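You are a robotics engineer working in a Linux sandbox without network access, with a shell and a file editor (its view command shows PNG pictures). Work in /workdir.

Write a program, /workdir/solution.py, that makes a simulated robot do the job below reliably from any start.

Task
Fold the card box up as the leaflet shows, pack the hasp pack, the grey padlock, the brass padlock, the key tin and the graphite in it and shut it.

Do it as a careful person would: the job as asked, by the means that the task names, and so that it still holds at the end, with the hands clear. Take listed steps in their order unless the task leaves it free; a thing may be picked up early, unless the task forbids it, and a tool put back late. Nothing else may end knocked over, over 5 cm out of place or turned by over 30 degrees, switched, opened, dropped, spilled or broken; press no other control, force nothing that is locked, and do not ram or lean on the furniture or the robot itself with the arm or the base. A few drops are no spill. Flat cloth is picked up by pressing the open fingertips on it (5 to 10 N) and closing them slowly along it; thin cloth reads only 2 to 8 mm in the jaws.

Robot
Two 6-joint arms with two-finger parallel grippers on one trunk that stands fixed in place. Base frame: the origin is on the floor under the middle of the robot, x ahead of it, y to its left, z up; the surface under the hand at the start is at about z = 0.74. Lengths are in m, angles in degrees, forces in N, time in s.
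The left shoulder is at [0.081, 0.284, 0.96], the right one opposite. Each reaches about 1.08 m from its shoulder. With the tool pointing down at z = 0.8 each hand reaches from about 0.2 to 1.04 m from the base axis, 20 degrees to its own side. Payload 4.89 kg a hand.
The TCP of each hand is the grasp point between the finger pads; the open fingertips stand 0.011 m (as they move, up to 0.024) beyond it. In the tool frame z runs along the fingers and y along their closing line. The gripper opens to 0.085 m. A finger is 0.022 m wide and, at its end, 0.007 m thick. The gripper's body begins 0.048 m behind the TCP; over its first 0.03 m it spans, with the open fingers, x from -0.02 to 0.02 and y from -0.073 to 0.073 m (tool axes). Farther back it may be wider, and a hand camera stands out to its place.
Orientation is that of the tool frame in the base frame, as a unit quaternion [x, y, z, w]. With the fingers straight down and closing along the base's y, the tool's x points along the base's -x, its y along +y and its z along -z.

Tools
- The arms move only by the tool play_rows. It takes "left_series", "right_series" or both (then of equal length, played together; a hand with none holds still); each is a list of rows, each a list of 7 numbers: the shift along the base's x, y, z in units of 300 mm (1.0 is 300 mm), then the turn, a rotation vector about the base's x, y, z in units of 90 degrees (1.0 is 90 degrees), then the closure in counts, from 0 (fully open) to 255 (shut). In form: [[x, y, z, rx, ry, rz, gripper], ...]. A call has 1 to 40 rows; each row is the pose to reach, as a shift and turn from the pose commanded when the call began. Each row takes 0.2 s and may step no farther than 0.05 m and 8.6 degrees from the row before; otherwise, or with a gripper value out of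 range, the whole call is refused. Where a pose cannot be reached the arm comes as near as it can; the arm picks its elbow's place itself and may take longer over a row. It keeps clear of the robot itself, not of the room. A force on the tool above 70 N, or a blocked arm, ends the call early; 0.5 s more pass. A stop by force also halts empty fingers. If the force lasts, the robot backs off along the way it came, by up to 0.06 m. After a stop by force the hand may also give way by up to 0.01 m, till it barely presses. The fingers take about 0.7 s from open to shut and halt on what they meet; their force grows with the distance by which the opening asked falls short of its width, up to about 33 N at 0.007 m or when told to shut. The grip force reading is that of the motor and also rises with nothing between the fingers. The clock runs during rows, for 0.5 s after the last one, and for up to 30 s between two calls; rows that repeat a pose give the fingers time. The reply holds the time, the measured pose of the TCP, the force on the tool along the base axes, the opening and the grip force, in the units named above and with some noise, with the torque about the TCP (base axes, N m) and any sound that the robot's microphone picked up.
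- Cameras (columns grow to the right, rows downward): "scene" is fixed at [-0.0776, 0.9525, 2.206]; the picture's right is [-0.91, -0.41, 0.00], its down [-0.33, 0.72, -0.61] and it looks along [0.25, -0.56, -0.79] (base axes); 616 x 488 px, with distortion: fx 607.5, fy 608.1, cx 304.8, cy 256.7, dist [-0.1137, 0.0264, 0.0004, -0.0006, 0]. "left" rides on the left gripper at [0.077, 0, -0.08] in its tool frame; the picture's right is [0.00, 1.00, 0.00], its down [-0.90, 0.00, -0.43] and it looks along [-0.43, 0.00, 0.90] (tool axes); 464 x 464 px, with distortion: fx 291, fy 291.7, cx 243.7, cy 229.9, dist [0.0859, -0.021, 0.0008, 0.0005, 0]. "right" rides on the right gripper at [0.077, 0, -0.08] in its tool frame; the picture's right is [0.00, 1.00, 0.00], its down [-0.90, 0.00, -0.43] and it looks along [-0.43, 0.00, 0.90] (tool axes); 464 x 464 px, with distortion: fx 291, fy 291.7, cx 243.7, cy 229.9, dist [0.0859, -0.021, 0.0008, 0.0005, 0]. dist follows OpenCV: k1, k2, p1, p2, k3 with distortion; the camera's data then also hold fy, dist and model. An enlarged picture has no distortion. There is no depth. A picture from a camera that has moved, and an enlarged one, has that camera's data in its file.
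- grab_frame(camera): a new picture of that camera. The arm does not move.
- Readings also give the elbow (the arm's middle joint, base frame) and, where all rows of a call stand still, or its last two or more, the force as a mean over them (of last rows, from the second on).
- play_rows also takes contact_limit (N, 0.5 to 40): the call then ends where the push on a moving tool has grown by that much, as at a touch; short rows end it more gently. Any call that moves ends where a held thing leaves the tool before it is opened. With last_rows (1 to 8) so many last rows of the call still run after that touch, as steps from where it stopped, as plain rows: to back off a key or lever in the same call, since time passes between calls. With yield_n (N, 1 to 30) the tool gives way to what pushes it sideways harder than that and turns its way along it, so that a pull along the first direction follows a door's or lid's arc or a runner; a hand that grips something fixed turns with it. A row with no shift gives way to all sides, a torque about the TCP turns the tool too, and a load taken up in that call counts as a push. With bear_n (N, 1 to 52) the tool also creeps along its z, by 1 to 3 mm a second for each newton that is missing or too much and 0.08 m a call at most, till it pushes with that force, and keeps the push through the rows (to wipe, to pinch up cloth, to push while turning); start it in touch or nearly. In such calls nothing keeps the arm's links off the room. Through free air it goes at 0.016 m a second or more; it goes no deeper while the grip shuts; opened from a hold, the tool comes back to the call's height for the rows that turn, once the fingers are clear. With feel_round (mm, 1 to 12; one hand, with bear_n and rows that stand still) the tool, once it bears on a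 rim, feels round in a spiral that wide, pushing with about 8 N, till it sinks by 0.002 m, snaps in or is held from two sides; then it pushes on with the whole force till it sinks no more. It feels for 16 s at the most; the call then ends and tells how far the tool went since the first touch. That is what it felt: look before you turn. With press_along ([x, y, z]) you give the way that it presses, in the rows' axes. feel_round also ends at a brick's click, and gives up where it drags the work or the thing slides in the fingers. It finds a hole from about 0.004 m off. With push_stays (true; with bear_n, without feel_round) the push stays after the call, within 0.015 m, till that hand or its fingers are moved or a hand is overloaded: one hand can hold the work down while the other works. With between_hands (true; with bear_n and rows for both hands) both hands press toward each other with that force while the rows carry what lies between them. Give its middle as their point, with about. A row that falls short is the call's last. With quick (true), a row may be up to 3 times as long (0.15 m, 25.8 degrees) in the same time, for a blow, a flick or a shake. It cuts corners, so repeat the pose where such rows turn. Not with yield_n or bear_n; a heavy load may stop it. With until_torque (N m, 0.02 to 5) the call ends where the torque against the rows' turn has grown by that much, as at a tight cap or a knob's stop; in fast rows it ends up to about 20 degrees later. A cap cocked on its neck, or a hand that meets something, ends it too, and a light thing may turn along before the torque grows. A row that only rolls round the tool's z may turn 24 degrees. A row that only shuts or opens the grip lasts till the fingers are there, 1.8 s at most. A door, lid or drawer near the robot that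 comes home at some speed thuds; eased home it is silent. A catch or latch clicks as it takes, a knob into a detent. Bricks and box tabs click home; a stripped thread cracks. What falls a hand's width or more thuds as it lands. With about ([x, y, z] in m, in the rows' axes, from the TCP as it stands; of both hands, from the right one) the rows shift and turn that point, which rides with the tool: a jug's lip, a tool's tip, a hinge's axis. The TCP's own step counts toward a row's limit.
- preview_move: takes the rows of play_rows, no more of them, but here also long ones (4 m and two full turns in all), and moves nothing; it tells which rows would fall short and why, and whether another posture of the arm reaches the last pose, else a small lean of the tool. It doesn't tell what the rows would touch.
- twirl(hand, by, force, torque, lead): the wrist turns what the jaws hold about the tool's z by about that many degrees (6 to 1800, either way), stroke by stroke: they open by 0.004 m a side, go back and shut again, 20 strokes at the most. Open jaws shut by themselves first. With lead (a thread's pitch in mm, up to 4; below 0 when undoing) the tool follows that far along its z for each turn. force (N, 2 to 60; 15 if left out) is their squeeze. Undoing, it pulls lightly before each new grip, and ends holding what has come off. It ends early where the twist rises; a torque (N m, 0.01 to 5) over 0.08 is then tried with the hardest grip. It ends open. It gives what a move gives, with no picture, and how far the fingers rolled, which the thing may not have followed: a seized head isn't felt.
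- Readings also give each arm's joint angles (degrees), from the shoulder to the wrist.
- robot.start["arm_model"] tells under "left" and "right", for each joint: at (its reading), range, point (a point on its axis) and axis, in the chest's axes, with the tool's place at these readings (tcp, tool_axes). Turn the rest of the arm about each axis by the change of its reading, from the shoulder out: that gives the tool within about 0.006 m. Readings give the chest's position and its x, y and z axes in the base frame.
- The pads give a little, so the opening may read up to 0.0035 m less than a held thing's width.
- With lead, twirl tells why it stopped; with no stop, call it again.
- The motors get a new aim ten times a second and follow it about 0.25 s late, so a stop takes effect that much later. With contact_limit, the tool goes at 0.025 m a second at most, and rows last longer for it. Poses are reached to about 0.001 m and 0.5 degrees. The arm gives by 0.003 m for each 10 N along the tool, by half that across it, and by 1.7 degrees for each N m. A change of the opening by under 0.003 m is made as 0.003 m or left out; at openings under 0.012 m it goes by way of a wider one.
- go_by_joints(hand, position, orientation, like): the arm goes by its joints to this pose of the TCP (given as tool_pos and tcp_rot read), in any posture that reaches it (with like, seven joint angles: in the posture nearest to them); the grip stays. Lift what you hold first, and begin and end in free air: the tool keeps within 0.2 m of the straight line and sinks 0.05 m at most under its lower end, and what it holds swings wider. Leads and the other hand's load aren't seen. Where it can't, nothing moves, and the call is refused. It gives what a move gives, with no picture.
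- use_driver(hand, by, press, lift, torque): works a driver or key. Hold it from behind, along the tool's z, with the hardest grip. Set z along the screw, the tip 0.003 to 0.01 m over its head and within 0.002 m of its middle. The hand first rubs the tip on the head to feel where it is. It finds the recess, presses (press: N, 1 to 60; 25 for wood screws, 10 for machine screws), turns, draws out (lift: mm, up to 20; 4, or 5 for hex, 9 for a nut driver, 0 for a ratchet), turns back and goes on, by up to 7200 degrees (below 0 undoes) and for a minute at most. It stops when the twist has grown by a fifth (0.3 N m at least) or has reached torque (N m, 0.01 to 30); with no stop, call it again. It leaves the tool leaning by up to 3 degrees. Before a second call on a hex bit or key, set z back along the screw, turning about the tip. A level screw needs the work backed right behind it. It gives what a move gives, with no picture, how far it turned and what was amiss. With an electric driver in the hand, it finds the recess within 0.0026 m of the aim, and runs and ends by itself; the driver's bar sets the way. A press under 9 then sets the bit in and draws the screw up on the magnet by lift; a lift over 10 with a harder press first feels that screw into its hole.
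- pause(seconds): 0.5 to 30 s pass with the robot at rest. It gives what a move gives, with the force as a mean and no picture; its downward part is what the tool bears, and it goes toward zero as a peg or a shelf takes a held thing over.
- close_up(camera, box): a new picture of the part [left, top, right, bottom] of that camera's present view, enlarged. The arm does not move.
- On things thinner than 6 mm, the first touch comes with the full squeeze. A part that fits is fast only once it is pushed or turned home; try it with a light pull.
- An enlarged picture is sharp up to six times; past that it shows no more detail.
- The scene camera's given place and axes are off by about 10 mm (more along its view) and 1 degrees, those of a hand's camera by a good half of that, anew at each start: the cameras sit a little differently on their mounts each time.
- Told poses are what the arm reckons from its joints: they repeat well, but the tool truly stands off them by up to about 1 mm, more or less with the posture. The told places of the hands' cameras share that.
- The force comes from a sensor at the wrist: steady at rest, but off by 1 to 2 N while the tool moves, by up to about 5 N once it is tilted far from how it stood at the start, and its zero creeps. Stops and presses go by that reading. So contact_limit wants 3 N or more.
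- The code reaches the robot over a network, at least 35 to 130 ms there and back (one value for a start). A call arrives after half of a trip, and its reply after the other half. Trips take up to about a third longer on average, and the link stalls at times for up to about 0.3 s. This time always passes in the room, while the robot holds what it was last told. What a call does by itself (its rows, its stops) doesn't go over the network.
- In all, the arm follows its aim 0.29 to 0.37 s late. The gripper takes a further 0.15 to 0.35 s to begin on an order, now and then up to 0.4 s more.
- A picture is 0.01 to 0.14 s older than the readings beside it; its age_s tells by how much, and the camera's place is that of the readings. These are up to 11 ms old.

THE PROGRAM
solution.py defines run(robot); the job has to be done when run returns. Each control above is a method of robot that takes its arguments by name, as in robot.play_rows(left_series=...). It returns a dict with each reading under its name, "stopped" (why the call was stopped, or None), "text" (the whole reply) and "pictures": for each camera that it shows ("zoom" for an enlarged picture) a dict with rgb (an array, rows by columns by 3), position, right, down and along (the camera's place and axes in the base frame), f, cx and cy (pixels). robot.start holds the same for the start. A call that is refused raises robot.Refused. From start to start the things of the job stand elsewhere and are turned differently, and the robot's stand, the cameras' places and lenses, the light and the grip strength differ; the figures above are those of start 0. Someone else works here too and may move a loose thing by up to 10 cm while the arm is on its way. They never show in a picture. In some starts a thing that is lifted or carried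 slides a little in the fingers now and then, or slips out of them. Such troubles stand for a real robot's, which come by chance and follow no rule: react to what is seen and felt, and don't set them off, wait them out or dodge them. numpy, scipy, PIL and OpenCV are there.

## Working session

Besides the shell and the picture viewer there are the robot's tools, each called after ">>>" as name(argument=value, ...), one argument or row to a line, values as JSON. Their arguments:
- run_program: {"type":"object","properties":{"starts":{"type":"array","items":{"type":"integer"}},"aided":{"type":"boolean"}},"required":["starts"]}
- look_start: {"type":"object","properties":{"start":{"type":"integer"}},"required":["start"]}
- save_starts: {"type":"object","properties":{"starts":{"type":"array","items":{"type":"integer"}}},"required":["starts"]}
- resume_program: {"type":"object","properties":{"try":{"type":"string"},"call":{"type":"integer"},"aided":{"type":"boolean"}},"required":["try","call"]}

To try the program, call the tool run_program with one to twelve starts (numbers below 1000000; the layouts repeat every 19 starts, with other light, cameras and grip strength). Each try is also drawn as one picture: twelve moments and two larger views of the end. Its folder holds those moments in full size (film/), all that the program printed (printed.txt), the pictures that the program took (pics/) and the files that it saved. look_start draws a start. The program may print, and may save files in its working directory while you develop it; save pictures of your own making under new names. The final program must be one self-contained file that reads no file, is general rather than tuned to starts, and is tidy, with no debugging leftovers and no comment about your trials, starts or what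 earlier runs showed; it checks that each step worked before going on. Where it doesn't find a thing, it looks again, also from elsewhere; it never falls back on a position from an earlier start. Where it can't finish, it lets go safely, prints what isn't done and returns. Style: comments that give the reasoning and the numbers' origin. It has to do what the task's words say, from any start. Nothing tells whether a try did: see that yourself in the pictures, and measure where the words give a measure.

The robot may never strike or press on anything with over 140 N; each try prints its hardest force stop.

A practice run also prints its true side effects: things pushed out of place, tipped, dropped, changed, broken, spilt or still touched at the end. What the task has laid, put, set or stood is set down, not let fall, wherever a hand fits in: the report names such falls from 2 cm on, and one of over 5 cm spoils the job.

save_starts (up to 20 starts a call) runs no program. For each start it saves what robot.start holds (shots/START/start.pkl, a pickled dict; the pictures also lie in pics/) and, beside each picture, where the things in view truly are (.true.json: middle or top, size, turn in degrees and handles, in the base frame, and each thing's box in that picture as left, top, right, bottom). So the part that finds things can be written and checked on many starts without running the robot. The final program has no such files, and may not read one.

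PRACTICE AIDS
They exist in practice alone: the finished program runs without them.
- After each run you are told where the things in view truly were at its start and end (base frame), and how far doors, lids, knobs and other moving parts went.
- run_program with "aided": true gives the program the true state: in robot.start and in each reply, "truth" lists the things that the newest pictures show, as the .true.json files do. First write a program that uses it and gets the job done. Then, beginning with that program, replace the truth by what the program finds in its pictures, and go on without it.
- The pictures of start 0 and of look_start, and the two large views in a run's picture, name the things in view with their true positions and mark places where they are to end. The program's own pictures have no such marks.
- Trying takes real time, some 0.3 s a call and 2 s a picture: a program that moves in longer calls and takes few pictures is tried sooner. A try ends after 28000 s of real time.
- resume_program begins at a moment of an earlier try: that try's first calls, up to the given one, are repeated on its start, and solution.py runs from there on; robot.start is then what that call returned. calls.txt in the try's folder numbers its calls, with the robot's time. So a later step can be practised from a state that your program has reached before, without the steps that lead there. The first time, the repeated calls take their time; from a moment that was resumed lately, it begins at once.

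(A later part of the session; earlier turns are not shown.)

```bash
cd /workdir; cat src/e_items.py src/f_work.py src/i_run.py src/dev1.py
```

```text
class Item:
    """A thing to pack. Its own x runs along its length, on a padlock toward the shackle; the jaws close
    across its width. Sizes are those of its body (mm), hues in degrees."""

    def __init__(self, name, size, hues, place, along, shackle=0, disc=False):
        self.name, self.hues, self.place, self.along = name, hues, place, along
        self.length, self.width, self.height = size
        self.shackle, self.disc = shackle, disc
        corners = ray(np.radians(np.arange(0, 360, 20))).T if disc else [(1, 1), (1, -1), (-1, -1), (-1, 1)]
        self.body = np.multiply(corners, size[:2]) / 2
        foot, top, out = self.length / 2, self.length / 2 + shackle, 0.37 * self.width
        bars = [[(foot, out), (top - 9, out), (top - 9, out - 6), (foot, out - 6)],
                [(top - 9, out), (top, out - 11), (top, 0), (top - 6, 0), (top - 11, out - 6)]]
        self.bars = [np.multiply(bar, (1, s)) for bar in bars for s in (1, -1)] if shackle else []

    def evidence(self, view):
        """+1 for the thing's own colour and -1 for others. Glare and lettering only add white, so hue
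        tells the things apart, and white counts a little for any of them."""
        hue, colour, light = np.moveaxis(cv2.cvtColor(cv2.GaussianBlur(view.rgb, (0, 0), 0.8), cv2.COLOR_RGB2HSV), 2, 0)
        pale = colour < 0.17
        if self.hues:
            # Card, at a hue of 33, is the only dull colour that comes close to one of theirs.
            own = (hue > self.hues[0]) & (hue < self.hues[1]) & ~pale & ((abs(hue - 33) > 9) | (colour > 0.55))
        else:
            own = pale & (light > 40) & (light < 215)
        return np.select([own, pale & (light > 150), pale], [1, 0.4, -0.2], -1) * view.free

    def find(self, view, near, reach, room):
        """Its foot's middle and its heading, within `reach` of the point `near`; None if it is not there."""
        evidence, eye = self.evidence(view), view.station()[0]
        foot, heading, span = np.array(near, float), 0, 0 if self.disc else 180 if self.shackle else 90
        for cell, step in ((2, 6), (1, 1)):
            plan = Plan(foot, reach + 70, cell, foot[2] + self.height)
            # Seen from aside, the thing's foot peeps out from under its top, toward the camera.
            peep = (eye - foot)[:2] * self.height / (eye - foot)[2]
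            seen = np.where((room.on_table(plan.points) > 0) & (room.from_leaflet(plan.points) > 0),
                            plan.draw(view, evidence), -1).astype(np.float32)
            score, place, heading = plan.best(seen, ((a, self.stamp(plan, a, peep)) for a in
                                                     heading + np.radians(np.arange(-span, span + 1, step))))
            foot[:2], reach, span = place, 0, min(span, 6)
        return (foot, heading, score) if score > 0.6 else None

    def stamp(self, plan, heading, peep):
        """The thing's shape less a border round it, scaled so that a perfect match gives 1.5."""
        R = turn(UP * heading)[:2, :2].T
        body = plan.stamp([np.vstack([self.body @ R, self.body @ R + peep])], 70)
        shape = np.maximum(body, plan.stamp([bar @ R + peep / 2 for bar in self.bars], 70))
        border = cv2.dilate(shape, np.ones((3, 3)), iterations=6 // plan.cell) - shape
        return shape / shape.sum() - 0.5 * border / border.sum()

    def outline(self, foot, heading):
        flat = np.vstack([*np.linspace(self.body, np.roll(self.body, 1, 0), 8), *self.bars])
        return foot + np.column_stack([flat, np.zeros(len(flat))]) @ turn(UP * heading).T


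# In the order of packing. The places (box frame) leave room for the fingers between the things, and for
# the lid's wings and tuck along the walls.
ITEMS = [Item("hasp pack", (92, 38, 18), (195, 255), (-37, 33), (1, 0)),
         Item("grey padlock", (36, 45, 18), None, (-52, -22), (0, -1), shackle=29),
         Item("brass padlock", (33, 40, 16), (36, 66), (9.5, -22), (0, -1), shackle=26),
         Item("key tin", (46, 46, 18), (110, 165), (51, 36), (0, 1), disc=True),
         Item("graphite", (78, 26, 18), (-1, 20), (62, -32), (0, 1))]


class Worker:
    """Seeing and getting about: what every step of the job needs."""

    def __init__(self, robot):
        self.robot, self.rig = robot, Rig(robot)
        self.cameras = {hand: Camera() for hand in HANDS}
        self.box = self.room = self.front = self.back = None
        self.bent = {}      # the creases' angles as they are believed to be

    def top(self):
        return max(panel[..., 2].max() for panel in folded(self.bent).values())

    @staticmethod
    def over(pose, height):
        return pose.moved(UP * max(0, TABLE + height - pose.tip[2]))

    def travel(self, goals, height=None):
        """Up, across and down to the goals: together where there is room, else in turn or round each other."""
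        height = max(self.top() + 35, 70) if height is None else height
        best, most = None, 0
        for level, aside, order in itertools.product((height, max(height, 300)), (0, 70, 150), (None, HANDS, HANDS[::-1])):
            out = {h: np.array([0, aside if h == "left" else -aside, 0]) for h in goals}
            up = {h: self.over(self.rig.aim[h], level) for h in goals}
            down = {h: [self.over(goal, level), goal] for h, goal in goals.items()}
            stages = [{h: [up[h]] + down[h] for h in goals}]
            if aside:
                stages = [{h: [up[h], up[h].moved(out[h])] for h in goals},
                          {h: [down[h][0].moved(out[h])] for h in goals}, down]
            if order:
                if len(goals) == 1:
                    continue
                stages = [{h: ways[h]} for ways in stages for h in order]
            try:
                rooms = self.rig.clearance(stages)
            except Trouble:
                continue
            if min(rooms) > most:
                best, most = stages, min(rooms) + 2
            # No way can have more room than there is at its ends.
            if min(rooms) > max(min(20, rooms[0] - 3, rooms[-1] - 3), 0):
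                break
        if best is None:
            raise Trouble("no free way was found for the arms")
        for ways in best:
            self.rig.go(ways, rest=1)
        for hand in goals:
            self.rig.settle(hand)

    def stand_clear(self):
        """Lets go of any card, draws the fingers back the way they point and lifts both hands."""
        for hand in HANDS:
            aim = self.rig.aim[hand]
            if aim.tip[2] < TABLE + 250:
                loose = aim.moved(gap=min(self.rig.opening(hand) + 12, 85))
                drawn = loose.moved(-aim.R[:, 2] * 60)
                for way in ([loose, loose], [drawn, self.over(drawn, 260)]):
                    with contextlib.suppress(Trouble):
                        self.rig.move({hand: way}, step=20, rest=1)
                self.rig.settle(hand)

    @staticmethod
    def eye(spot, height, side=(-1, 0, 0), tilt=20):
        """The open hand's pose that has its camera `height` over `spot`, on that side of the fingers. The
        camera squints at them by 25 degrees, so with a tilt of 20 it looks nearly straight down."""
        R = axes(np.sin(np.radians(tilt)) * np.array(side) - np.cos(np.radians(tilt)) * UP, np.array(side))
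        return Pose(np.array([*spot[:2], TABLE + height]) - R @ (77, 0, -80), R, 85)

    def snap(self, hand):
        return View(self.robot.grab_frame(camera=hand)["pictures"][hand], self.cameras[hand], self.rig.opening(hand))

    def views_from(self, goals, height=None):
        self.travel(goals, height)
        return [self.snap(hand) for hand in goals]

    def overview(self, shift):
        """From 470 mm up the two cameras take in all of the table that the arms can work on."""
        return self.views_from({"right": self.eye((520 + shift, -260 - shift), 470),
                                "left": self.eye((520 + shift, 170 + shift), 470)}, 300)

    def survey(self):
        """Finds the blank, learns the cameras' errors from it and maps the table."""
        views = [View(self.robot.start["pictures"][hand], self.cameras[hand]) for hand in HANDS]
        for shift in (0, -90, 90):
            views = self.overview(shift) + views
            rough = search_box(views[:2], Frame(500, -150, 0), {}, 180)
            self.box = Frame(*rough.origin[:2], rough.heading)
            self.front, self.back = HANDS[::-1] if self.box.mirrored else HANDS
            # A mount's error turns with the hand and the blank does not, so rolled views tell them apart.
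            close = []
            for away, side, tilt in ((230, 1, 0), (110, -1, 20)):
                with contextlib.suppress(Trouble):
                    close += self.views_from({
                        hand: self.eye(self.box.point((0, -77 + e * away, 0)), 410, self.box.vector((0, e * side, 0)), tilt)
                        for hand, e in ((self.front, 1), (self.back, -1))}, 290)
            close += self.views_from(self.look_poses(), 285)
            self.box, _, agree, share = fit_box(views[:2] + close, self.box, {}, calibrate=True)
            log("   survey", agree, round(share, 2), len(close), *[c.mount for c in self.cameras.values()])  # dev
            if share < 0.7 or agree < 400:
                for camera in self.cameras.values():
                    camera.mount[:] = 0
                continue
            for camera in self.cameras.values():
                camera.gains *= np.mean([view.cast(self.box) for view in close if view.camera is camera], 0)
            views = [View(view.picture, view.camera) for view in views + close]
            with contextlib.suppress(Trouble):
                self.room = Room(views)
                self.rig.obstacles.append(lambda balls: (self.room.from_leaflet(balls[:, :3]) - balls[:, 3]).min())
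                self.compare()  # dev
                return
        raise Trouble("the blank, the leaflet or the board was not found")

    def look_poses(self, shift=0):
        """One camera over the box's floor and one over its lid. At that height an arm reaches 730 mm;
        a camera that stays short looks ahead instead, so that the fingers do not hide the far side."""
        poses = {}
        for hand, y in ((self.front, 30), (self.back, -250)):
            spot = self.box.point((20 + shift, y, 0))[:2]
            out = spot - self.rig.arms[hand].base
            short = out * max(0, 1 - 730 / np.linalg.norm(out))
            poses[hand] = self.eye(spot - short, 400 - shift, tilt=17 - np.degrees((short[0] - shift) / 400))
        return poses

    def aside(self, hand):
        """A pose out of the other hand's way, from which the camera still sees the box."""
        return self.eye(self.box.origin + (0, 300 if hand == "left" else -300, 0), 400)

    def make_out(self, views, loose=()):
        """Finds the box in the views, and the angles of the creases `loose`. Tells whether it did."""
        fits = []
        for search in (False, True):
            box = search_box(views, self.box, self.bent, 45) if search else self.box
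            box, bent, agree, share = fit_box(views, box, self.bent)
            if loose:
                for name in loose * min(len(loose), 2):
                    bent[name] = scan_crease(views, box, bent, name)
                box, bent, agree, share = fit_box(views, box, bent, loose)
            fits.append((agree, share, box, bent))
            if share > 0.85:
                break
        agree, share, box, bent = max(fits, key=lambda fit: fit[0])
        log("   look", [(a, round(s, 2)) for a, s, *_ in fits], {name: round(bent[name]) for name in loose})  # dev
        if agree < 50 or share < 0.6:
            return False
        self.box, self.bent = box, bent
        self.compare()  # dev
        return True

    def look(self, *loose):
        """Looks at the box from above, if need be from other places too."""
        for shift in (0, -60, 50):
            with contextlib.suppress(Trouble):
                if self.make_out(self.views_from(self.look_poses(shift)), loose):
                    return
        if not self.make_out(self.overview(0), loose):
            raise Trouble("the box was not found")

    def in_place(self):
        """Whether the box is still where it was seen, judged from where the hands are."""
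        return unmoved([self.snap(hand) for hand in HANDS], self.box, self.bent)

    def arrive(self, goals):
        """Brings the hands to poses at the box. It may be moved while they are on their way, so they stop
        just over it for a glance, and look afresh if that leaves a doubt."""
        def hover():
            self.travel({hand: self.over(goals[hand], max(self.top() + 22, 45)) if hand in goals else self.aside(hand)
                         for hand in HANDS})

        for doubts in range(4):
            hover()
            if self.in_place():
                break
            before = self.box
            self.look()
            goals = {hand: self.box.adopt(pose, before) for hand, pose in goals.items()}
            if doubts and np.linalg.norm(self.box.origin - before.origin) < 3:
                hover()
                break
        else:
            raise Trouble("the box does not stay in its place")
        self.rig.go({hand: [pose] for hand, pose in goals.items()}, step=15)

    def hold(self, hand, against=(0, 0), newtons=45):
        """Presses the card to the table and keeps pressing. With a friction of 0.4, 45 N stand up to a
        push of 15 N; the hand also leans 7 N into the push that is to come from `against`."""
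        aim = self.rig.aim[hand]
        down = aim.moved(-UP * (aim.tip[2] - TABLE + 2))
        self.rig.go({hand: [down]}, step=2)
        pressing = dict(bear_n=newtons, press_along=[0, 0, -1], push_stays=True)
        self.rig.go({hand: [down]}, rest=2, **pressing)
        self.rig.settle(hand)
        # Sideways the arm gives 1 mm for every 3 N.
        excess = self.rig.force(hand) * (1, 1, 0) + 7 * self.box.vector([*against, 0])
        self.rig.go({hand: [self.rig.aim[hand].moved(excess / 3)]}, rest=1, **pressing)
        self.rig.settle(hand)
        log("   hold", self.box.axes @ self.rig.force(hand), self.box.local(self.rig.measured(hand).tip))  # dev
        if self.rig.force(hand)[2] < newtons / 2:
            raise Trouble("the card is not held down")

    def release(self, hand):
        self.rig.go({hand: [self.rig.aim[hand].moved(UP * 25)]}, step=13, rest=1)
        self.rig.settle(hand)

    def repeat(self, act, done, tries=4):
        """Does `act` until `done` says that it has worked."""
        for attempt in range(tries):
            try:
                act(attempt)
            except Trouble as trouble:
                print("Starting the step again:", trouble)
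                self.stand_clear()
            if done():
                return
        raise Trouble(f"it did not work in {tries} attempts")


def run(robot):
    job = Packer(robot)
    steps = job.steps()
    try:
        while steps:
            steps[0][1]()
            steps.pop(0)
        print("The box is folded, packed and shut.")
    except (Trouble, robot.Refused) as trouble:
        print(f"Stopped, because {trouble}. Not done: {', '.join(name for name, _ in steps)}.")
    job.stand_clear()


# ---------------- dev harness ----------------
import pickle, time, base64, traceback, zlib
np.set_printoptions(precision=1,suppress=True,linewidth=200)
LOG=open('log.txt','w')
def log(*a): print(*a,file=LOG,flush=True)
def true_frame(d):
    ps=[];ls=[]
    L={'card box front wall':(0,89),'card box back wall':(0,-89),'card box left side':(101.3,0),'card box right side':(-101.3,0)}
    for n,l in L.items():
        if n in d: ps.append(d[n]['pivot'][:2]); ls.append(l)
    if 'card box' in d: ps.append(d['card box']['centre'][:2]); ls.append((0,0))
    if 'card box lid' in d and 'card box back wall' in d and abs(d['card box back wall']['now'])<3:
        ps.append(d['card box lid']['pivot'][:2]); ls.append((0,-138.4))
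        if abs(d['card box lid']['now'])<3: ps.append(d['card box lid']['centre'][:2]); ls.append((0,-222.7))
    if len(ps)<2: return None
    P=np.array(ps)@[1,1j]*1000; Lc=np.array(ls)@[1,1j]
    r=np.sum((P-P.mean())*np.conj(Lc-Lc.mean())); r/=abs(r); o=P.mean()-r*Lc.mean()
    return Frame(o.real,o.imag,np.angle(r)+np.pi/2)
class Proxy:
    def __init__(s,r):
        s.r=r; s.n=0; s.start=dict(r.start); s.Refused=r.Refused; s.truth={}; s.pics=0; s.kept={}
    def __getattr__(s,k):
        def f(**kw):
            t=getattr(s.r,k)(**kw); s.n+=1
            if k!='grab_frame':
                s.truth={}
                if t.get('stopped'): log('   STOP',t['stopped'][:200])
                if t.get('heard'): log('   HEARD',t['heard'])
            else:
                s.truth.update({x['name']:x for x in t.get('truth') or []})
                s.kept[s.n]=(kw['camera'],{k:v for k,v in t['pictures'][kw['camera']].items() if k!='rgb'},t.get('truth'),s.job.box and dict(s.job.box.__dict__),dict(s.job.bent),s.job.rig.opening(kw['camera']))
            return t
        return f
SHORT={'lid':'lid','lid flap':'tuck'}
def angles(job):
    out=[]; known=job.__dict__.setdefault('known',{})
    for n,t in job.robot.truth.items():
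        if n.startswith('card box') and 'now' in t:
            m=n[9:]; m=SHORT.get(m) or ''.join(w[0] for w in m.split())
            if abs(t['now']-known.get(m,0))>1.5: out.append(f"{m}={t['now']:.0f}"); known[m]=t['now']
    return ' '.join(out)
def compare(job):
    B=true_frame(job.robot.truth)
    if B is not None:
        log(f"   [{job.rig.reply['clock']:.0f}s #{job.robot.n}] true at",job.box.local(B.origin)[:2],'%.1f'%((np.degrees(B.heading-job.box.heading)+180)%360-180),angles(job))
def show(job,tag,cam):
    g=job.rig
    if SHOW: job.robot.grab_frame(camera=cam)
    log(f"   [{g.reply['clock']:.0f}s #{job.robot.n}]",tag,'FL',job.box.axes@g.force('left'),'FR',job.box.axes@g.force('right'),angles(job))
def compare_item(job,item,found):
    t=job.robot.truth.get(item.name); s=''
    if t and found:
        a=np.radians(t['yaw']+(90 if item.shackle else 0)); c=np.array(t['centre'][:2])*1000-ray(a)*item.shackle/2
        per=360 if item.shackle else 180; e=found[0][:2]-c
        s='err %.1f %.1f %.0f tilt %s'%(e@ray(a),e@ray(a+np.pi/2),0 if item.disc else (np.degrees(found[1]-a)+per/2)%per-per/2,t.get('tilt'))
    log(f'   #{job.robot.n} spot',item.name,found and (job.box.local(found[0]),round(found[2],2)),s)
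Worker.compare,Worker.show,Worker.compare_item=compare,show,compare_item
def dump(job):
    return dict(box=job.box and job.box.__dict__,room=job.room and job.room.__dict__,bent=job.bent,seen=job.seen,cams={h:c.__dict__ for h,c in job.cameras.items()},model=job.robot.start['arm_model'])
def restore(job,st):
    job.box=Frame.__new__(Frame); job.box.__dict__.update(st['box']); job.room=Room.__new__(Room); job.room.__dict__.update(st['room'])
    job.bent,job.seen=dict(st['bent']),dict(st['seen'])
    for h,c in st['cams'].items(): job.cameras[h].__dict__.update(c)
    job.front,job.back=HANDS[::-1] if job.box.mirrored else HANDS
    job.rig.obstacles.append(lambda balls: (job.room.from_leaflet(balls[:, :3]) - balls[:, 3]).min())
def run(robot):
    global print
    robot=Proxy(robot); first=0; t0=time.time()
    print=lambda *a,file=None,flush=None: LOG.write(' '.join(map(str,a))+'\n') and LOG.flush()
    if STATE:
        st=pickle.loads(zlib.decompress(base64.b64decode(STATE))); first=st['step']; robot.n=st['call']
        robot.start={**robot.pause(seconds=0.5),'arm_model':st['model']}
    job=robot.job=Packer(robot)
    if STATE: restore(job,st)
    try:
        for k,(name,step) in list(enumerate(job.steps()))[first:LAST]:
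            pickle.dump({**dump(job),'step':k,'call':robot.n},open(f'state{k}.pkl','wb'))
            log(f"== {k} {name} #{robot.n} {job.rig.reply['clock']:.0f}s real {time.time()-t0:.0f}")
            HOOK(job,k)
            step()
        log('DONE',job.rig.reply['clock'],round(time.time()-t0))
    except Exception:
        log('FAILED',traceback.format_exc()[-700:])
    pickle.dump(robot.kept,open('kept.pkl','wb'))
    job.stand_clear()
def HOOK(job,k): pass
TRACE=False
```

```bash
cd /workdir; cat src/g_fold.py
```

```text
def sweep(a, b, step):
    """Angles from a to b degrees, in radians."""
    return np.radians(np.linspace(a, b, int(abs(b - a) / step) + 2))


def lid_point(wall, lid, along, inward=0):
    """The point `along` the lid from its crease and `inward` off it, with the two creases at these angles."""
    wall, total = np.radians([wall, wall + lid])
    out, z = 49.4 * ray(wall) + along * ray(total) + inward * ray(total + np.pi / 2)
    return np.array([0, -89 - out, CARD / 2 + z])


class Folder(Worker):
    """The folds of the leaflet. A crease keeps about 0.6 of the angle that it is bent to, if it is held
    there for some seconds, so each flap is bent far past its place while the other hand holds the card down.

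    Flaps are worked with the back of a shut finger, because open fingers curl in under a push. That back is
    5.7 mm off the tool's axis at the tip and steps out to 12.7 mm at 6.5 mm above it."""
    PAD, STEP = 5.7, (12.7, 6.5)

    def flap_poses(self, hinge, out, camera):
        """Gives poses of the shut hand by how far out from the hinge, and how high, its tip is."""
        def at(outward, height):
            return self.box.pose([*(np.array(hinge) + np.array(out) * outward), height], camera)
        return at

    def pry(self, hand, at, length, start, newtons=16, easing=(15, 50)):
        """Lifts a flap that lies at `start` degrees. The finger stands on the table and pushes the edge with
        15 N, so that friction carries it up along its arc. Gives how far out of place the edge was felt."""
        rig, start = self.rig, start if start > 7 else 0
        out, zero = unit(at(1, 0).p - at(0, 0).p), rig.force(hand)
        span, rise = length * ray(np.radians(start))
        rig.go({hand: [at(length + 9, 3)]}, step=4)
        rig.go({hand: [at(length + 9, -1.5)]}, step=1, rest=1)
        table = -1.5 + max(0.3 * (rig.force(hand) - zero)[2], 0.5)      # the arm gives 0.3 mm a newton
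        log("   table", round(table, 1), self.box.axes @ (rig.force(hand) - zero))  # dev
        reach = span - newtons / 2
        for _ in range(3):
            rig.go({hand: [at(self.PAD + reach, table - 0.5)]}, step=4)
            push = (rig.force(hand) - zero) @ out
            slid = (rig.measured(hand).p - at(self.PAD, 0).p) @ out + 1.5 - span
            log("   push", round(push, 1), round(reach, 1), "slid", round(slid, 1), self.box.axes @ rig.force(hand))  # dev
            if push > newtons - 2:
                break
            reach -= min(4, (newtons - push) / 1.7)      # finger and arm together give 1 mm for 1.7 N
        if push < 8 and not start:
            raise Trouble("the flap's edge was not felt")
        way = []
        for a in sweep(start + 3, 82, 6):
            # From 15 degrees on the flap needs ever less of the push, and the tip moves down its face.
            short = np.interp(np.degrees(a), easing, [span + slid - reach, 3])
            sink = np.interp(np.degrees(a), [10, 50], [0, 5])
            way.append(at(self.PAD + slid + (length - short) * np.cos(a) + 1.5 * np.sin(a),
                          table + (length - 1) * np.sin(a) - sink - rise))
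        if TRACE:  # dev
            for k in range(0, len(way) - 2, 2): rig.go({hand: way[k:k + 2]}, step=8)  # dev
            way = way[-2:]  # dev
        rig.go({hand: way}, step=8)
        self.show("pried", hand)  # dev
        rig.go({hand: [at(length * 0.6, length - 4), at(length + 8, length - 6), at(length + 16, 8)]}, step=12)
        return 0 if start else slid

    def crease(self, hand, at, length, slid, peak, seconds):
        """Pushes a flap that stands at 25 degrees or more over to `peak`, holds it and lets it come back."""
        def pushing(a):
            if a < np.pi / 2:
                return at(*(length * ray(a) + (slid + 13.5, -15)))
            # Past the upright the finger's lowest corner bears on the flap, 11 mm from its edge.
            normal = ray(a - np.pi / 2)
            corner = min([(-self.PAD, 0), (-self.STEP[0], self.STEP[1])], key=lambda c: normal @ c)
            return at(*((slid, CARD / 2) + (length - 11) * ray(a) + CARD / 2 * normal - corner))

        self.rig.go({hand: [pushing(a) for a in sweep(30, peak, 10)]}, step=12, rest=1)
        self.rig.wait(seconds)
        self.show("peak", hand)  # dev
        self.rig.go({hand: [pushing(a) for a in sweep(peak, 75, 15)] + [at(length * 0.5 + 18, length + 12)]}, step=12)

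    def fold(self, name, hand, along, camera, holding, peak, least):
        """Folds a flap, with the finger `along` its crease, until it stays at `least` degrees."""
        _, hinge, out, outline = PANELS[name]
        length = np.max(np.subtract(outline, hinge) @ out)
        at = self.flap_poses(hinge + along * np.abs(out)[::-1], out, camera)
        holder = HANDS[hand == "left"]

        def act(attempt):
            angle = self.bent.get(name, 0)
            self.arrive({hand: at(length + 9, 10), holder: self.box.pose(*holding)})
            self.hold(holder, out)
            slid = self.pry(hand, at, length, angle) if angle < 25 else 0
            self.bent[name] = 0.58 * peak
            self.crease(hand, at, length, slid, peak + (angle >= 25) * 5 * attempt, 10)
            self.release(holder)

        def done():
            self.look(name)
            return self.bent[name] >= least

        self.repeat(act, done)

    def hand_for(self, side):
        """The hand that works a flap on this side, and which way along the box's y its arm is. The left arm
        cannot reach all of the far side, and the near side lies too close to the right arm's base."""
        hand = "right" if side == "far" else "left"
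        return hand, 1 if hand == self.front else -1

    def sides(self):
        """The side with more room goes first. It is then a handle to bring the blank to a better place."""
        room = {"far": self.room.from_leaflet(self.box.point((180, 35 * self.hand_for("far")[1], 5))),
                "near": self.room.on_table(self.box.point((-160, 35 * self.hand_for("near")[1], 0))) - 15}
        log("   side room", room)  # dev
        order = sorted(SIDES, key=room.get, reverse=True)
        for side in order:
            s, (hand, d) = SIDES[side], self.hand_for(side)
            # The floor stops the ears, and with them the side, at about 150 degrees.
            self.fold(f"{side} side", hand, 35 * d, (0, d), ((-38 * s, -50 * d, 10), (0, -d), (0, -18 * d), 50), 156, 76)
            self.bent.update({f"{side} {end} ear": -12 for end in ("front", "back")})
            if side == order[0]:
                self.make_room(side, [f"{order[1]} side", "inner wall", "tuck", "far wing", "near wing"])

    def best_place(self, flaps):
        """The way (frames) to the place that suits these flaps best, clear of the leaflet and the board."""
        room, now = self.room, self.box
        left, right = (self.rig.arms[hand].base for hand in HANDS)
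        rim = rim_points(folded(self.bent))[0][0, ::3]
        # Where fingertips will stand beside the flaps; their backs need up to 20 mm more.
        spots = {"inner wall": (0, 202), "tuck": (0, -357)}
        for side, s in SIDES.items():
            d = self.hand_for(side)[1]
            spots.update({f"{side} side": (160 * s, 35 * d), f"{side} wing": (148 * s, -235 + 30 * d)})
        tips = {name: np.array([*spots[name], 0.0]) for name in flaps}
        backs = [tip + 20 * np.array([*PANELS[name][2], 0]) for name, tip in tips.items()]

        def cost(box):
            edge = box.point(np.vstack([rim, *backs]))
            lack = [8 - room.from_leaflet(edge).min(), 25 - room.from_leaflet(box.point(rim)).min(),
                    25 - room.from_board(edge).min(), 15 - room.on_table(box.point(list(tips.values()))).min()]
            # A hard touch nearer than 345 mm to its base can set an arm shaking.
            lack += [345 - np.linalg.norm(box.point(tips[name])[:2] - right) for name in ("inner wall", "tuck") if name in tips]
            # With its elbow fully bent the right arm just reaches the near ear at its end of the box.
            if "tuck" in flaps:
                lack.append(275 - np.linalg.norm(box.point((-134, 126 if box.mirrored else -126, 0))[:2] - right))
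            # By the arms' model the left one reaches 860 mm well, and beyond a line its wrist meets the right shoulder.
            if flaps == ["far wing", "near wing"]:
                wing = box.point(tips["near wing"])[:2]
                lack += [np.linalg.norm(wing - left) - 860, 262 - (wing - right) @ (0.86, 0.5)]
            # Squarely before the robot, and a little to the right, both arms reach every part.
            off = np.abs(box.point((0, -77, 0))[:2] - (500, -235)) @ (0.3, 0.15)
            return 10 * np.maximum(lack, 0).sum() + off + 90 * abs(box.axes[1, 0])

        def free(box):
            edge = box.point(rim)
            return min(room.from_leaflet(edge).min(), room.from_board(edge).min())

        if cost(now) < 25:
            return [now]
        square = np.degrees(np.angle(np.exp(1j * (np.pi / (-2 if now.mirrored else 2) - now.heading))))
        moves = [np.array([x - now.origin[0], y - now.origin[1], square + degrees])
                 for x in range(400, 561, 10) for y in range(-360, -39, 20) for degrees in range(-20, 21, 4)]
        for move in sorted(moves + [np.zeros(3)], key=lambda move: cost(now.moved(*move)) + 15 * move.any()):
            way = [now.moved(*move * share) for share in np.linspace(0, 1, 7 if move.any() else 1)]
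            if min(map(free, way)) >= min(free(now) - 1, 8):
                log("   goal", way[-1].origin, round(np.degrees(way[-1].heading)), "move", move, "cost", round(cost(now)), round(cost(way[-1])))  # dev
                return way

    def make_room(self, side, flaps):
        """Slides the box by its standing side to where these flaps can be folded, unless it is there."""
        hand, d = self.hand_for(side)

        def pinch(box, z, gap):
            return box.pose((SIDES[side] * 102.5, 0, z), (0, d), gap=gap)

        def act(attempt):
            self.arrive({hand: pinch(self.box, 25, 34)})
            way = self.best_place(flaps)
            self.rig.go({hand: [pinch(way[0], 25, 0)]}, rest=1)
            self.rig.go({hand: [pinch(box, 25.5, 0) for box in way]}, step=15, rest=1)
            self.box = way[-1]
            self.rig.go({hand: [pinch(self.box, 25, 34)]}, rest=2)

        def done():
            self.look()
            return np.linalg.norm(self.best_place(flaps)[-1].origin - self.box.origin) < 25

        if len(self.best_place(flaps)) > 1:
            self.repeat(act, done)

    def ears(self, end):
        """The inner finger's back sweeps each ear in, while the outer finger passes outside the side wall.
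        The jaws then narrow, so that the pad keeps the wall up while the ear is bent on to 155 degrees."""
        e = 1 if end == "front" else -1
        hand, holder = (self.front, self.back)[::e]
        names = {f"{side} {end} ear": s for side, s in SIDES.items()}

        def jaws(s, inner, outer, y, z=16, lean=0):
            return self.box.pose((s * (inner + outer) / 2, e * y, z), (0, e), (s * lean, 0), outer - inner)

        def act(attempt):
            todo = {name: s for name, s in names.items() if self.bent[name] < 65}
            self.arrive({hand: jaws(next(iter(todo.values())), 128, 140, 126),
                         holder: self.box.pose((0, -60 if e > 0 else 35, 10), (0, -e), (0, -12 * e), 60)})
            self.hold(holder)
            for name, s in todo.items():
                if self.rig.aim[hand].tip[2] > TABLE + 50:
                    self.travel({hand: jaws(s, 128, 140, 126)}, 75)
                # Leaning outward, the finger meets the ear low down. A push high up would tip the side
                # in instead, and the ear would jam on the card under it.
                self.rig.go({hand: [jaws(s, *a) for a in ((100, 118, 132, 10, 6), (75, 118, 122, 10, 6))]}, step=12, rest=2)
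                self.show("ear mid", hand)  # dev
                self.rig.go({hand: [jaws(s, *a) for a in ((66, 118, 104, 13, 3), (64, 116, 72))]}, step=12)
                self.rig.go({hand: [jaws(s, 77, 104, 66)]}, rest=3)
                self.rig.go({hand: [jaws(s, 77, 104, 48)]}, step=8, rest=1)
                self.show("ear peak", hand)  # dev
                self.rig.go({hand: [jaws(s, *a) for a in ((77, 104, 70), (66, 116, 76), (66, 116, 104), (66, 116, 112, 75))]}, step=14)
                self.bent[name] = 83
            self.release(holder)

        def done():
            self.look(*names)
            return all(self.bent[name] >= 65 for name in names)

        self.repeat(act, done)

    def front_wall(self):
        """Raises the front wall by its free end and rolls that over the ears until its tabs click in."""
        hand, rig = self.front, self.rig
        at = self.flap_poses((0, 141.3), (0, 1), (-1, 0))
        creases = ("front wall", "wall top", "inner wall")

        def jaws(inner, outer):
            """The pose with the two fingertips at these (y, z)."""
            (y, z), across = np.add(inner, outer) / 2, np.subtract(outer, inner)
            lean = -np.degrees(np.arctan2(across[1], across[0]))
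            return self.box.pose((-45, y, z), (-1, 0), (0, lean), np.linalg.norm(across))

        def touch(wall, top, total):
            """Where a fingertip bears on the inner wall, for these angles of the wall, its top and all three."""
            wall, top, total = np.radians([wall, wall + top, total])
            hinge = np.array([89, CARD / 2]) + 48.9 * ray(wall) + 6.8 * ray(top)
            if total < np.radians(95):
                return hinge + 48 * ray(total) + (13.5, -15)
            normal = ray(total - np.pi / 2)
            corner = min([(0, 0), (-self.PAD, 0), (-self.STEP[0], self.STEP[1])], key=lambda c: normal @ c)
            return hinge + 35 * ray(total) + CARD / 2 * normal - corner

        def roll():
            # Each crease takes a share of the bend by its leverage; the shut fingers follow that shape.
            way = [touch(*a) for a in ((0, 10, 40), (3, 15, 60), (10, 20, 78), (20, 22, 94), (35, 23, 115),
                                       (55, 24, 140), (70, 22, 162))]
            rig.go({hand: [jaws(p, p) for p in [(207, 16)] + way]}, step=10)
            # The inner finger keeps the end down while the outer one opens out behind the wall.
            tip = way[-1] - (4, 0)
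            rig.go({hand: [jaws(tip, outer) for outer in ((130, 62), (122, 40), (102.9, 38))]}, step=5, rest=2)
            way = [jaws(touch(90, top, total), (91, z)) for top, total, z in
                   ((22, 182, 36), (22, 197, 32), (22, 215, 28), (25, 232, 24), (32, 247, 20), (45, 260, 17))]
            rig.go({hand: way + [jaws((79.5, 16), (90.5, 16))]}, step=3, rest=3)
            self.bent.update(zip(creases, (90, 92, 88)))
            self.show("rolled", hand)  # dev

        def lock():
            # The pinch leaves the tabs 4 mm above their slots. The other hand presses the wall's top with
            # 40 N (its aim lies 13 mm low, as the arm gives), and they snap in as the pinch eases.
            def top(z):
                return self.box.pose((60, 84, z), (0, -1), (14, -22))

            self.travel({self.back: top(66)}, 75)
            rig.go({self.back: [top(46)]}, step=3, rest=1)
            for z in (38, 37, 35):
                rig.go({hand: [rig.aim[hand].moved(gap=0)]}, rest=2)
                rig.go({self.back: [top(z)]}, step=3, rest=1)
                rig.go({hand: [rig.aim[hand].moved(gap=11)]}, rest=2)
                self.show(f"press {z} clicks {rig.clicks}", hand)  # dev
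                if rig.clicks >= 2:
                    break
            rig.go({hand: [rig.aim[hand].moved(gap=30)]}, rest=3)
            rig.go({hand: [jaws((70, 90), (100, 90))], self.back: [top(90)]}, step=10)

        def act(attempt):
            angle = sum(self.bent.get(name, 0) for name in creases)
            rig.clicks = 0
            self.arrive({hand: at(61, 10), self.back: self.box.pose((0, -60, 10), (0, -1), (0, -12), 60)})
            self.hold(self.back, (0, 1))
            if angle < 25:
                self.pry(hand, at, 52, angle, 22, (45, 82))
            roll()
            self.release(self.back)
            lock()

        def done():
            if not rig.clicks:
                self.bent.update(zip(creases, (50, 15, 50)))
            self.look(*creases[::2] if not rig.clicks else creases[:1])
            return rig.clicks and self.bent["front wall"] > 80

        self.repeat(act, done)
        self.bent.update(zip(creases, (90, 92, 88)))
        self.bent.update({f"{side} {name}": 89 for side in SIDES for name in ("side", "front ear")})

    def tuck(self):
        """The tuck is the handle to raise the back wall by. It is left at about 67 degrees: from there a
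        finger can steer it into the box, where it then bears on the front wall and keeps the lid shut."""
        self.fold("tuck", self.back, 0, (-1, 0), ((0, -175, 10), (0, 1), (0, 20), 60), 112, 55)

    def back_wall(self, end):
        """Swings the back wall upright by the tuck and brings it back to `end` degrees."""
        hand, rig = self.back, self.rig

        def held(wall, lag=0.25, gap=0, depth=18):
            """The pinch on the tuck. The hand turns by the share `lag` less than the wall does."""
            tuck = self.bent["tuck"] - wall * lag
            a = np.radians(tuck)
            tip = lid_point(wall, 0, 168.6 + depth * np.cos(a), depth * np.sin(a)) - (20, 0, 0)
            return self.box.pose(tip, (-1, 0), (0, wall + tuck - 90), gap)

        def swing(a, b, lag):
            return {hand: [held(wall, lag) for wall in np.degrees(sweep(a, b, 10))]}

        def act(attempt):
            start = self.bent.get("back wall", 0)
            self.arrive({hand: held(start, 0, 36, 50), self.front: self.box.pose((0, -10, 16), (0, -1), (0, 35), 60)})
            self.hold(self.front, newtons=15)
            # The lid's crease takes some of the bend, so the wall is upright at 98 degrees. An arm that
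            # has to reach across the box gets less far, and only with its hand steeper.
            peak, lag = next((option for option in ((98, 0.25), (95, 0.35), (88, 0.45), (80, 0.45))
                              if rig.can([swing(start, *option)])), (70, 0.45))
            rig.go({hand: [held(start, 0, 36)]}, step=15)
            rig.go({hand: [held(start, 0)]}, rest=1)
            rig.go(swing(start, peak, lag), step=20, rest=1, carrying=True)
            self.show(f"raised {peak}", hand)  # dev
            raised.append(attempt)
            if end:
                rig.wait(6 + 10 * attempt)
            rig.go(swing(peak, end + 20, lag), step=20)
            rig.go({hand: [held(end, 0)]}, step=20, rest=0 if end else 15)
            rig.go({hand: [held(end, 0, 40)]}, rest=2)
            rig.go({hand: [held(end, 0, 40, 80)]})
            self.bent["back wall"] = end
            self.release(self.front)

        def done():
            self.look("back wall", "tuck")
            return raised and (self.bent["back wall"] > 22 if end else self.bent["back wall"] < 20)

        raised = []
        self.repeat(act, done)

    def wings(self):
        """The wings have to stand square or a little more, or they meet the sides when the lid comes down."""
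        self.make_room("far", ["far wing", "near wing"])
        for side, s in SIDES.items():
            hand, d = self.hand_for(side)
            self.fold(f"{side} wing", hand, -235 + 30 * d, (0, d),
                      ((-25 * s, -232 - 53 * d, 10), (0, -d), (0, -20 * d), 50), 164, 86)
```

```bash
cd /workdir; cat src/h_pack.py; cat tools/ov.py tools/ed.py tools/build.py tools/lg.py
```

```text
class Packer(Folder):
    """Packing, with the left hand, which is on the board's side; and shutting the lid."""
    BOARD = 11      # the board's thickness
    GRIP = 3.5      # fingertips above a thing's foot

    def __init__(self, robot):
        super().__init__(robot)
        self.seen = {}      # where each thing was last seen: its foot and its heading

    def ground(self, point):
        """The point under `point` on the board, the box's floor or the table."""
        point = np.array([*point[:2], TABLE])
        if self.room.from_board(point) < -5:
            return point + UP * self.BOARD
        return point + UP * CARD * np.all(np.abs(self.box.local(point)[:2]) < (101, 89))

    def spot(self, item, view, near, reach):
        """Looks for the thing in the view, and once more if it lies higher or lower than supposed."""
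        found = item.find(view, self.ground(near), reach, self.room)
        if found and self.ground(found[0])[2] != found[0][2]:
            found = item.find(view, self.ground(found[0]), 15, self.room)
        if found:
            self.seen[item.name] = found[:2]
        self.compare_item(item, found)  # dev
        return bool(found)

    def seek(self, item, near):
        """Looks for the thing round `near`, on the board and in the box, each from up to three sides."""
        for side in np.array([(-1, 0, 0), (0, 1, 0), (0, -1, 0)]):
            for place in (near, self.room.board, self.box.origin):
                place = self.ground(place)
                with contextlib.suppress(Trouble):
                    view, = self.views_from({"left": self.eye(place + 70 * side, 260, side, 0)}, max(self.top(), 150) + 20)
                    if self.spot(item, view, place, 200):
                        return view
        raise Trouble(f"the {item.name} was not found")

    def skim(self, goal, least=45, **options):
        """Takes the left hand to over the goal, as low as the box allows, so that what slips falls little.
        A thing sticks out up to 60 mm from the fingers; farther out the hand is higher than a 45 degree cone."""
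        rim = self.box.point(rim_points(folded(self.bent))[0][1])

        def clear(pose):
            away = np.linalg.norm(rim[:, :2] - pose.p[:2], axis=1)
            return self.over(pose, max(least, np.max(rim[:, 2] - TABLE + 20 - np.maximum(away - 60, 0))))

        start = clear(self.rig.aim["left"])
        way = self.rig.line("left", start, clear(goal), self.rig.joints("left"), 28)[0]
        self.rig.go({"left": [start] + [clear(pose) for pose in way]}, rest=1, **options)
        self.rig.settle("left")

    def grasp(self, item):
        """The poses to take the thing and to put it down; of the ways to hold it, the one with the least
        turning. Close to its base the arm only reaches with the hand leaning."""
        foot, heading = self.seen[item.name]
        place, along = self.box.point([*item.place, CARD]), self.box.vector([*item.along, 0])
        headings = np.radians(np.arange(0, 180, 15)) if item.disc else [heading]
        others = [other.outline(*self.seen[other.name]) for other in ITEMS if other is not item and other.name in self.seen]
        ways = []
        for heading, sign, lean in itertools.product(headings, (1, -1), (0, 15, -15)):
            long = np.array([*ray(heading), 0])
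            R0, R1 = (axes(-UP, sign * v) @ turn((0, np.radians(lean), 0)) for v in (long, along))
            take, put = (Pose(p + UP * (self.GRIP + abs(lean) / 7) - R[:, 2] * tip_reach(item.width), R, item.width)
                         for p, R in ((foot, R0), (place, R1)))
            fingers = foot + np.outer((1, -1), R0[:, 1]) * (item.width / 2 + 12)
            crowded = max([0] + [25 - np.linalg.norm(rim - finger, axis=1).min() for rim in others for finger in fingers])
            turning = np.linalg.norm(rotvec(R0.T @ self.rig.aim["left"].R)) + 0.5 * np.linalg.norm(rotvec(R0.T @ R1))
            ways.append((turning + abs(lean) + crowded * item.disc, take, put))
        for _, take, put in sorted(ways, key=lambda way: way[0]):
            if self.rig.can([{"left": [self.over(take, 75), take, self.over(take, 75), self.over(put, 75), put]}]):
                return take, put
        raise Trouble(f"the {item.name} is out of reach")

    def take(self, item, spare):
        """Picks the thing up, with `spare` mm of room beside each finger. Gives the poses of `grasp`."""
        rig = self.rig
        for _ in range(5):
            # It may be moved while the hand is on its way, so it is looked at again from just above.
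            foot = self.seen[item.name][0]
            self.skim(self.grasp(item)[0].moved(gap=85), 75)
            if not self.spot(item, self.snap("left"), foot, 110):
                self.seek(item, foot)
            elif np.linalg.norm(self.seen[item.name][0] - foot) < 12:
                break
        else:
            raise Trouble(f"the {item.name} does not stay in its place")
        take, put = self.grasp(item)
        wide = take.moved(gap=item.width + 2 * spare)
        rig.go({"left": [self.over(wide, 75)]}, rest=2)
        rig.go({"left": [wide.moved(UP * (item.height + 2))]}, step=20)
        # Near its base the arm takes a hard touch badly, unless it comes at 4 mm a second.
        slow = np.linalg.norm(take.p[:2] - rig.arms["left"].base) < 345
        rig.go({"left": [wide]}, step=0.8 if slow else 2, contact_limit=8)
        # 4 mm short of the width give 12 to 20 N, which holds a padlock and spares a carton.
        for squeeze in (4, 7):
            rig.go({"left": [take.moved(gap=item.width - squeeze)]}, rest=3)
            log("   grip", item.name, rig.opening("left"), rig.reply["left_gripper_force"])  # dev
            if self.holds(item):
                return take, put
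        raise Trouble(f"the {item.name} was not gripped")

    def holds(self, item):
        return abs(self.rig.opening("left") - item.width) < 5 and self.rig.reply["left_gripper_force"] > 7

    def set_down(self, item, pose):
        """Lowers the thing until it touches and lets it go. It may have slid down in the fingers."""
        rig, pose = self.rig, pose.moved(gap=self.rig.aim["left"].gap)
        rig.go({"left": [pose.moved(UP * 24)]}, step=20, carrying=True)
        stop = rig.move({"left": [pose.moved(-UP * 1.5)]}, step=2, contact_limit=6, carrying=True)
        high = rig.measured("left").p[2] - pose.p[2]
        log("   set down", round(high, 1), rig.force("left"), (stop or "")[:80])  # dev
        if high > 13:
            return False
        rig.go({"left": [rig.aim["left"].moved(gap=item.width + 8)]}, rest=3)
        rig.go({"left": [self.over(rig.aim["left"], 75)]}, step=20)
        return True

    def packed(self, item):
        """Whether the thing lies on the floor, clear of where the wings, the tuck and the back wall come."""
        x, y, _ = self.box.local(item.outline(*self.seen[item.name])).T
        return np.abs(x).max() < 91 and y.min() > -80 and y.max() < 70

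    def pack(self, item):
        rig = self.rig

        def act(attempt):
            take, put = self.take(item, 7 if attempt % 2 == 0 else 4.5)
            try:
                before = self.box
                self.skim(put.moved(gap=rig.aim["left"].gap), carrying=True)
                if not self.in_place() and self.make_out([self.snap(hand) for hand in HANDS]):
                    put = self.box.adopt(put, before)
                    self.skim(put.moved(gap=rig.aim["left"].gap), carrying=True)
                if not self.holds(item):
                    raise Trouble(f"the {item.name} slipped out")
                if not self.set_down(item, put):
                    raise Trouble(f"something is in the way of the {item.name}")
            except Trouble:
                if self.holds(item):
                    self.skim(take.moved(gap=rig.aim["left"].gap), carrying=True)
                    self.set_down(item, take)
                raise
            finally:
                self.seen[item.name] = self.ground(rig.aim["left"].tip), self.seen[item.name][1]

        def done():
            near = self.seen[item.name][0]
            if rig.aim["left"].tip[2] < TABLE + 100:
                rig.go({"left": [self.over(rig.aim["left"].moved(gap=85), 130)]}, rest=2)
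            if not self.spot(item, self.snap("left"), near, 60):
                self.seek(item, near)
            return self.packed(item)

        if not self.seen:
            # The right hand watches the box from beside it; one view of the board serves for all the things.
            self.travel({"right": self.aside("right")})
            view = self.seek(item, self.room.board)
            for other in ITEMS:
                self.spot(other, view, self.room.board, 200)
        elif item.name not in self.seen:
            self.seek(item, self.room.board)
        self.repeat(act, done, 6)

    def shut(self):
        """The back hand pushes the lid over from outside. With the lid 22 degrees short of shut the front
        hand turns the tuck in, and both go down together until the tuck is behind the front wall."""
        hand, rig = self.back, self.rig

        def pushing(wall, total, along, lean):
            off = CARD / 2 + 9 * abs(np.sin(np.radians(total + lean)))      # the fingertip's corner touches
            return self.box.pose(lid_point(wall, total - wall, along, -off), (0, 1), (0, -lean))

        def steering(total, tuck, down):
            a = np.radians(tuck)
            point = lid_point(90, total - 90, 168.6 + down * np.cos(a) + 1.5 * np.sin(a), down * np.sin(a) - 1.5 * np.cos(a))
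            return self.box.pose(point + (0, 3, -5), (-1, 0), (0, 60))

        def jammed(zero):
            # Rightly steered, the lid goes down under 7 N.
            return (rig.force(hand) - zero)[2] > 11

        def act(attempt):
            start = self.bent["back wall"] + 0.77 * self.bent.get("lid", 0)
            way = [a for a in ((35, 35, 150, 55), (45, 45, 150, 55), (55, 55, 140, 55), (70, 75, 120, 55),
                               (85, 95, 100, 55), (90, 115, 85, 50), (90, 130, 78, 45), (90, 145, 72, 42)) if a[1] > start]
            first = pushing(start - 14, start - 14, 195, 55) if start < 60 else pushing(90, 140, 72, 42).moved(UP * 25)
            self.arrive({hand: first, self.front: self.box.pose((0, 140, 105), (-1, 0), (0, 60))})
            zero = rig.force(hand)
            rig.go({hand: [pushing(*a) for a in way + [(90, 158, 70, 40)]]}, step=12, rest=1)
            self.bent.update({"back wall": 90, "lid": 70})
            self.show("T158", self.front)  # dev
            rig.go({self.front: [steering(158, *a) for a in ((30, 50), (48, 36), (65, 33))]}, step=8)
            for tuck in (104, 111, 118):
                rig.go({self.front: [steering(158, 85, 26), steering(158, tuck, 22)]}, step=5, rest=1)
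                self.show(f"tuck {tuck}", self.front)  # dev
                for total, down in ((163, 20), (166, 18), (169, 17)):
                    rig.go({hand: [pushing(90, total + 2, 70, 40)], self.front: [steering(total, tuck, down)]}, step=5, rest=1)
                    self.show(f"T{total}", self.front)  # dev
                    if jammed(zero):
                        break
                else:
                    break
                rig.go({hand: [pushing(90, 158, 70, 40)], self.front: [steering(158, 85, 26)]}, step=5, rest=1)
            else:
                raise Trouble("the lid jams")
            rig.go({self.front: [rig.aim[self.front].moved(self.box.vector((0, 30, 10)))]}, step=8)
            for total in (176, 181, 184, 186):
                rig.go({hand: [pushing(90, total, 70, 40)]}, step=3, rest=1)
                self.show(f"T{total}", self.front)  # dev
                if (rig.force(hand) - zero)[2] > 7 and total > 181 or (rig.force(hand) - zero)[2] > 20:
                    break
            rig.wait(8)
            rig.go({hand: [rig.aim[hand].moved(UP * 80)]}, step=8)
            self.bent.update({"lid": 91, "tuck": 90})

        def done():
            self.look()
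            # Seen from low behind, a lid that has come up again stands out above the front wall.
            low = self.eye(self.box.point((0, -270, 0)), 190, self.box.vector((0, -1, 0)), -25)
            views = self.views_from({hand: low}) + [self.snap(self.front)]
            return self.make_out(views, ("lid",)) and self.bent["lid"] > 87

        self.repeat(act, done)

    def steps(self):
        return [("find the blank", self.survey),
                ("fold the sides up", self.sides),
                ("fold the front ears in", lambda: self.ears("front")),
                ("lock the front wall", self.front_wall),
                ("fold the back ears in", lambda: self.ears("back")),
                ("lift the tuck", self.tuck),
                ("fold the back wall up", lambda: self.back_wall(0)),
                ("fold the wings in", self.wings),
                ("raise the lid", lambda: self.back_wall(40)),
                *[(f"pack the {item.name}", lambda item=item: self.pack(item)) for item in ITEMS],
                ("shut the lid", self.shut)]
"""ov.py RUN call... : program pictures with the believed box drawn in -> v/o.png"""
import sys,glob,pickle; sys.path.insert(0,'/workdir/tools')
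from off import *
import cv2
S=load()
def views(run):
    k=pickle.load(open(f'/workdir/runs/{run}/kept.pkl','rb'))
    st=pickle.load(open(sorted(glob.glob(f'/workdir/runs/{run}/state*.pkl'),key=lambda f:int(f.split('state')[-1][:-4]))[-1],'rb'))
    M={h:S.Camera() for h in S.HANDS}
    for h,c in st['cams'].items(): M[h].__dict__.update(c)
    files={}
    for f in glob.glob(f'/workdir/runs/{run}/pics/*.json'):
        if 'true' in f: continue
        j=json.load(open(f))
        if 'age_s' in j: files[(tuple(j['position']),round(j['age_s'],3))]=f[:-5]+'.png'
    def get(n,gap=85):
        cam,data,truth,box,bent,gap=(*k[n],gap)[:6]
        f=files[(tuple(float(x) for x in data['position']),round(data['age_s'],3))]
        B=None
        if box: B=S.Frame.__new__(S.Frame); B.__dict__.update(box)
        return S.View({**data,'rgb':cv2.imread(f)[:,:,::-1]},M[cam],gap),B,dict(bent),{t['name']:t for t in truth or []}
    return k,get
def draw(v,B,bent,on=True):
    im=np.ascontiguousarray(v.picture['rgb'][:,:,::-1])
    if on:
        for p in S.folded(bent).values():
            rim=np.linspace(p[1],np.roll(p[1],-1,0),6).transpose(1,0,2).reshape(-1,3)
            cv2.polylines(im,[np.round(v.pixels(B.point(rim))*16).astype(np.int32)],True,(255,0,0),1,cv2.LINE_AA,4)
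    return im
def montage(ims,cols=3):
    ims=ims+[ims[0]*0]*(-len(ims)%cols if len(ims)>cols else 0)
    cv2.imwrite('/workdir/v/o.png',np.vstack([np.hstack(ims[i:i+cols]) for i in range(0,len(ims),cols)]))
if __name__=='__main__':
    k,get=views(sys.argv[1]); ims=[]
    for a in sys.argv[2:]:
        if not a.isdigit(): continue
        v,B,bent,_=get(int(a)); im=draw(v,B,bent,'raw' not in sys.argv); cv2.putText(im,a+k[int(a)][0][0],(5,20),0,.7,(0,0,255),2); ims.append(im)
    montage(ims,2 if len(ims)==4 else 3)
def sub(f,a,b):
    f='/workdir/src/'+f; s=open(f).read(); assert s.count(a)==1,(f,s.count(a),a); open(f,'w').write(s.replace(a,b))
def between(f,a,b,new):
    f='/workdir/src/'+f; s=open(f).read(); assert s.count(a)==1,(f,s.count(a),a); i=s.index(a); j=s.index(b,i) if b else len(s); open(f,'w').write(s[:i]+new+s[j:])
"""build.py [final] [show] [keep] [last=N] [resume=RUN:STEP] [hook=file]"""
import sys,pickle,glob,base64,zlib
o=dict((a.split('=')+[1])[:2] for a in sys.argv[1:])
src=''.join(open(f).read() for f in sorted(glob.glob('/workdir/src/[a-i]_*.py')))
if 'final' in o:
    src=''.join(l for l in src.splitlines(True) if not l.rstrip().endswith('# dev'))
else:
    src+=open('/workdir/src/dev1.py').read(); state=None
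    if 'resume' in o:
        r,k=o['resume'].split(':'); b=open(f'/workdir/runs/{r}/state{k}.pkl','rb').read()
        state=base64.b64encode(zlib.compress(b)).decode(); print('resume',r,'call',pickle.loads(b)['call'])
    src+=f"SHOW={'show' in o}\nKEEP={'keep' in o}\nLAST={int(o.get('last',99))}\nSTATE={state!r}\n"
    if 'hook' in o: src+=open(o['hook']).read()
compile(src,'s','exec')
open('/workdir/solution.py','w').write(src); print(len(src.splitlines()),'lines')
import sys,re
run=sys.argv[1]; a,b=(int(x) for x in (sys.argv[2:4]+['0','99'][len(sys.argv[2:4]):])); on=False; n=0
for l in open(f'/workdir/runs/{run}/log.txt'):
    if l.startswith('=='): on=a<=int(l.split()[1])<=b
    l=re.sub(r'np\.\w+\(([^)]*)\)',r'\1',l.rstrip()); l=l.replace('; the commanded pose is now the measured one','').replace('(the readings are from after the stop)','')
    if 'left the tool' in l and 'row 3' in l: continue
    if 'q' in sys.argv and re.match(r'\s+(glance|look|goal|table|hold|side room)',l): continue
    if on: print(l[:170]); n+=1
    if n>=int(sys.argv[4] if len(sys.argv)>4 else 80): break
```

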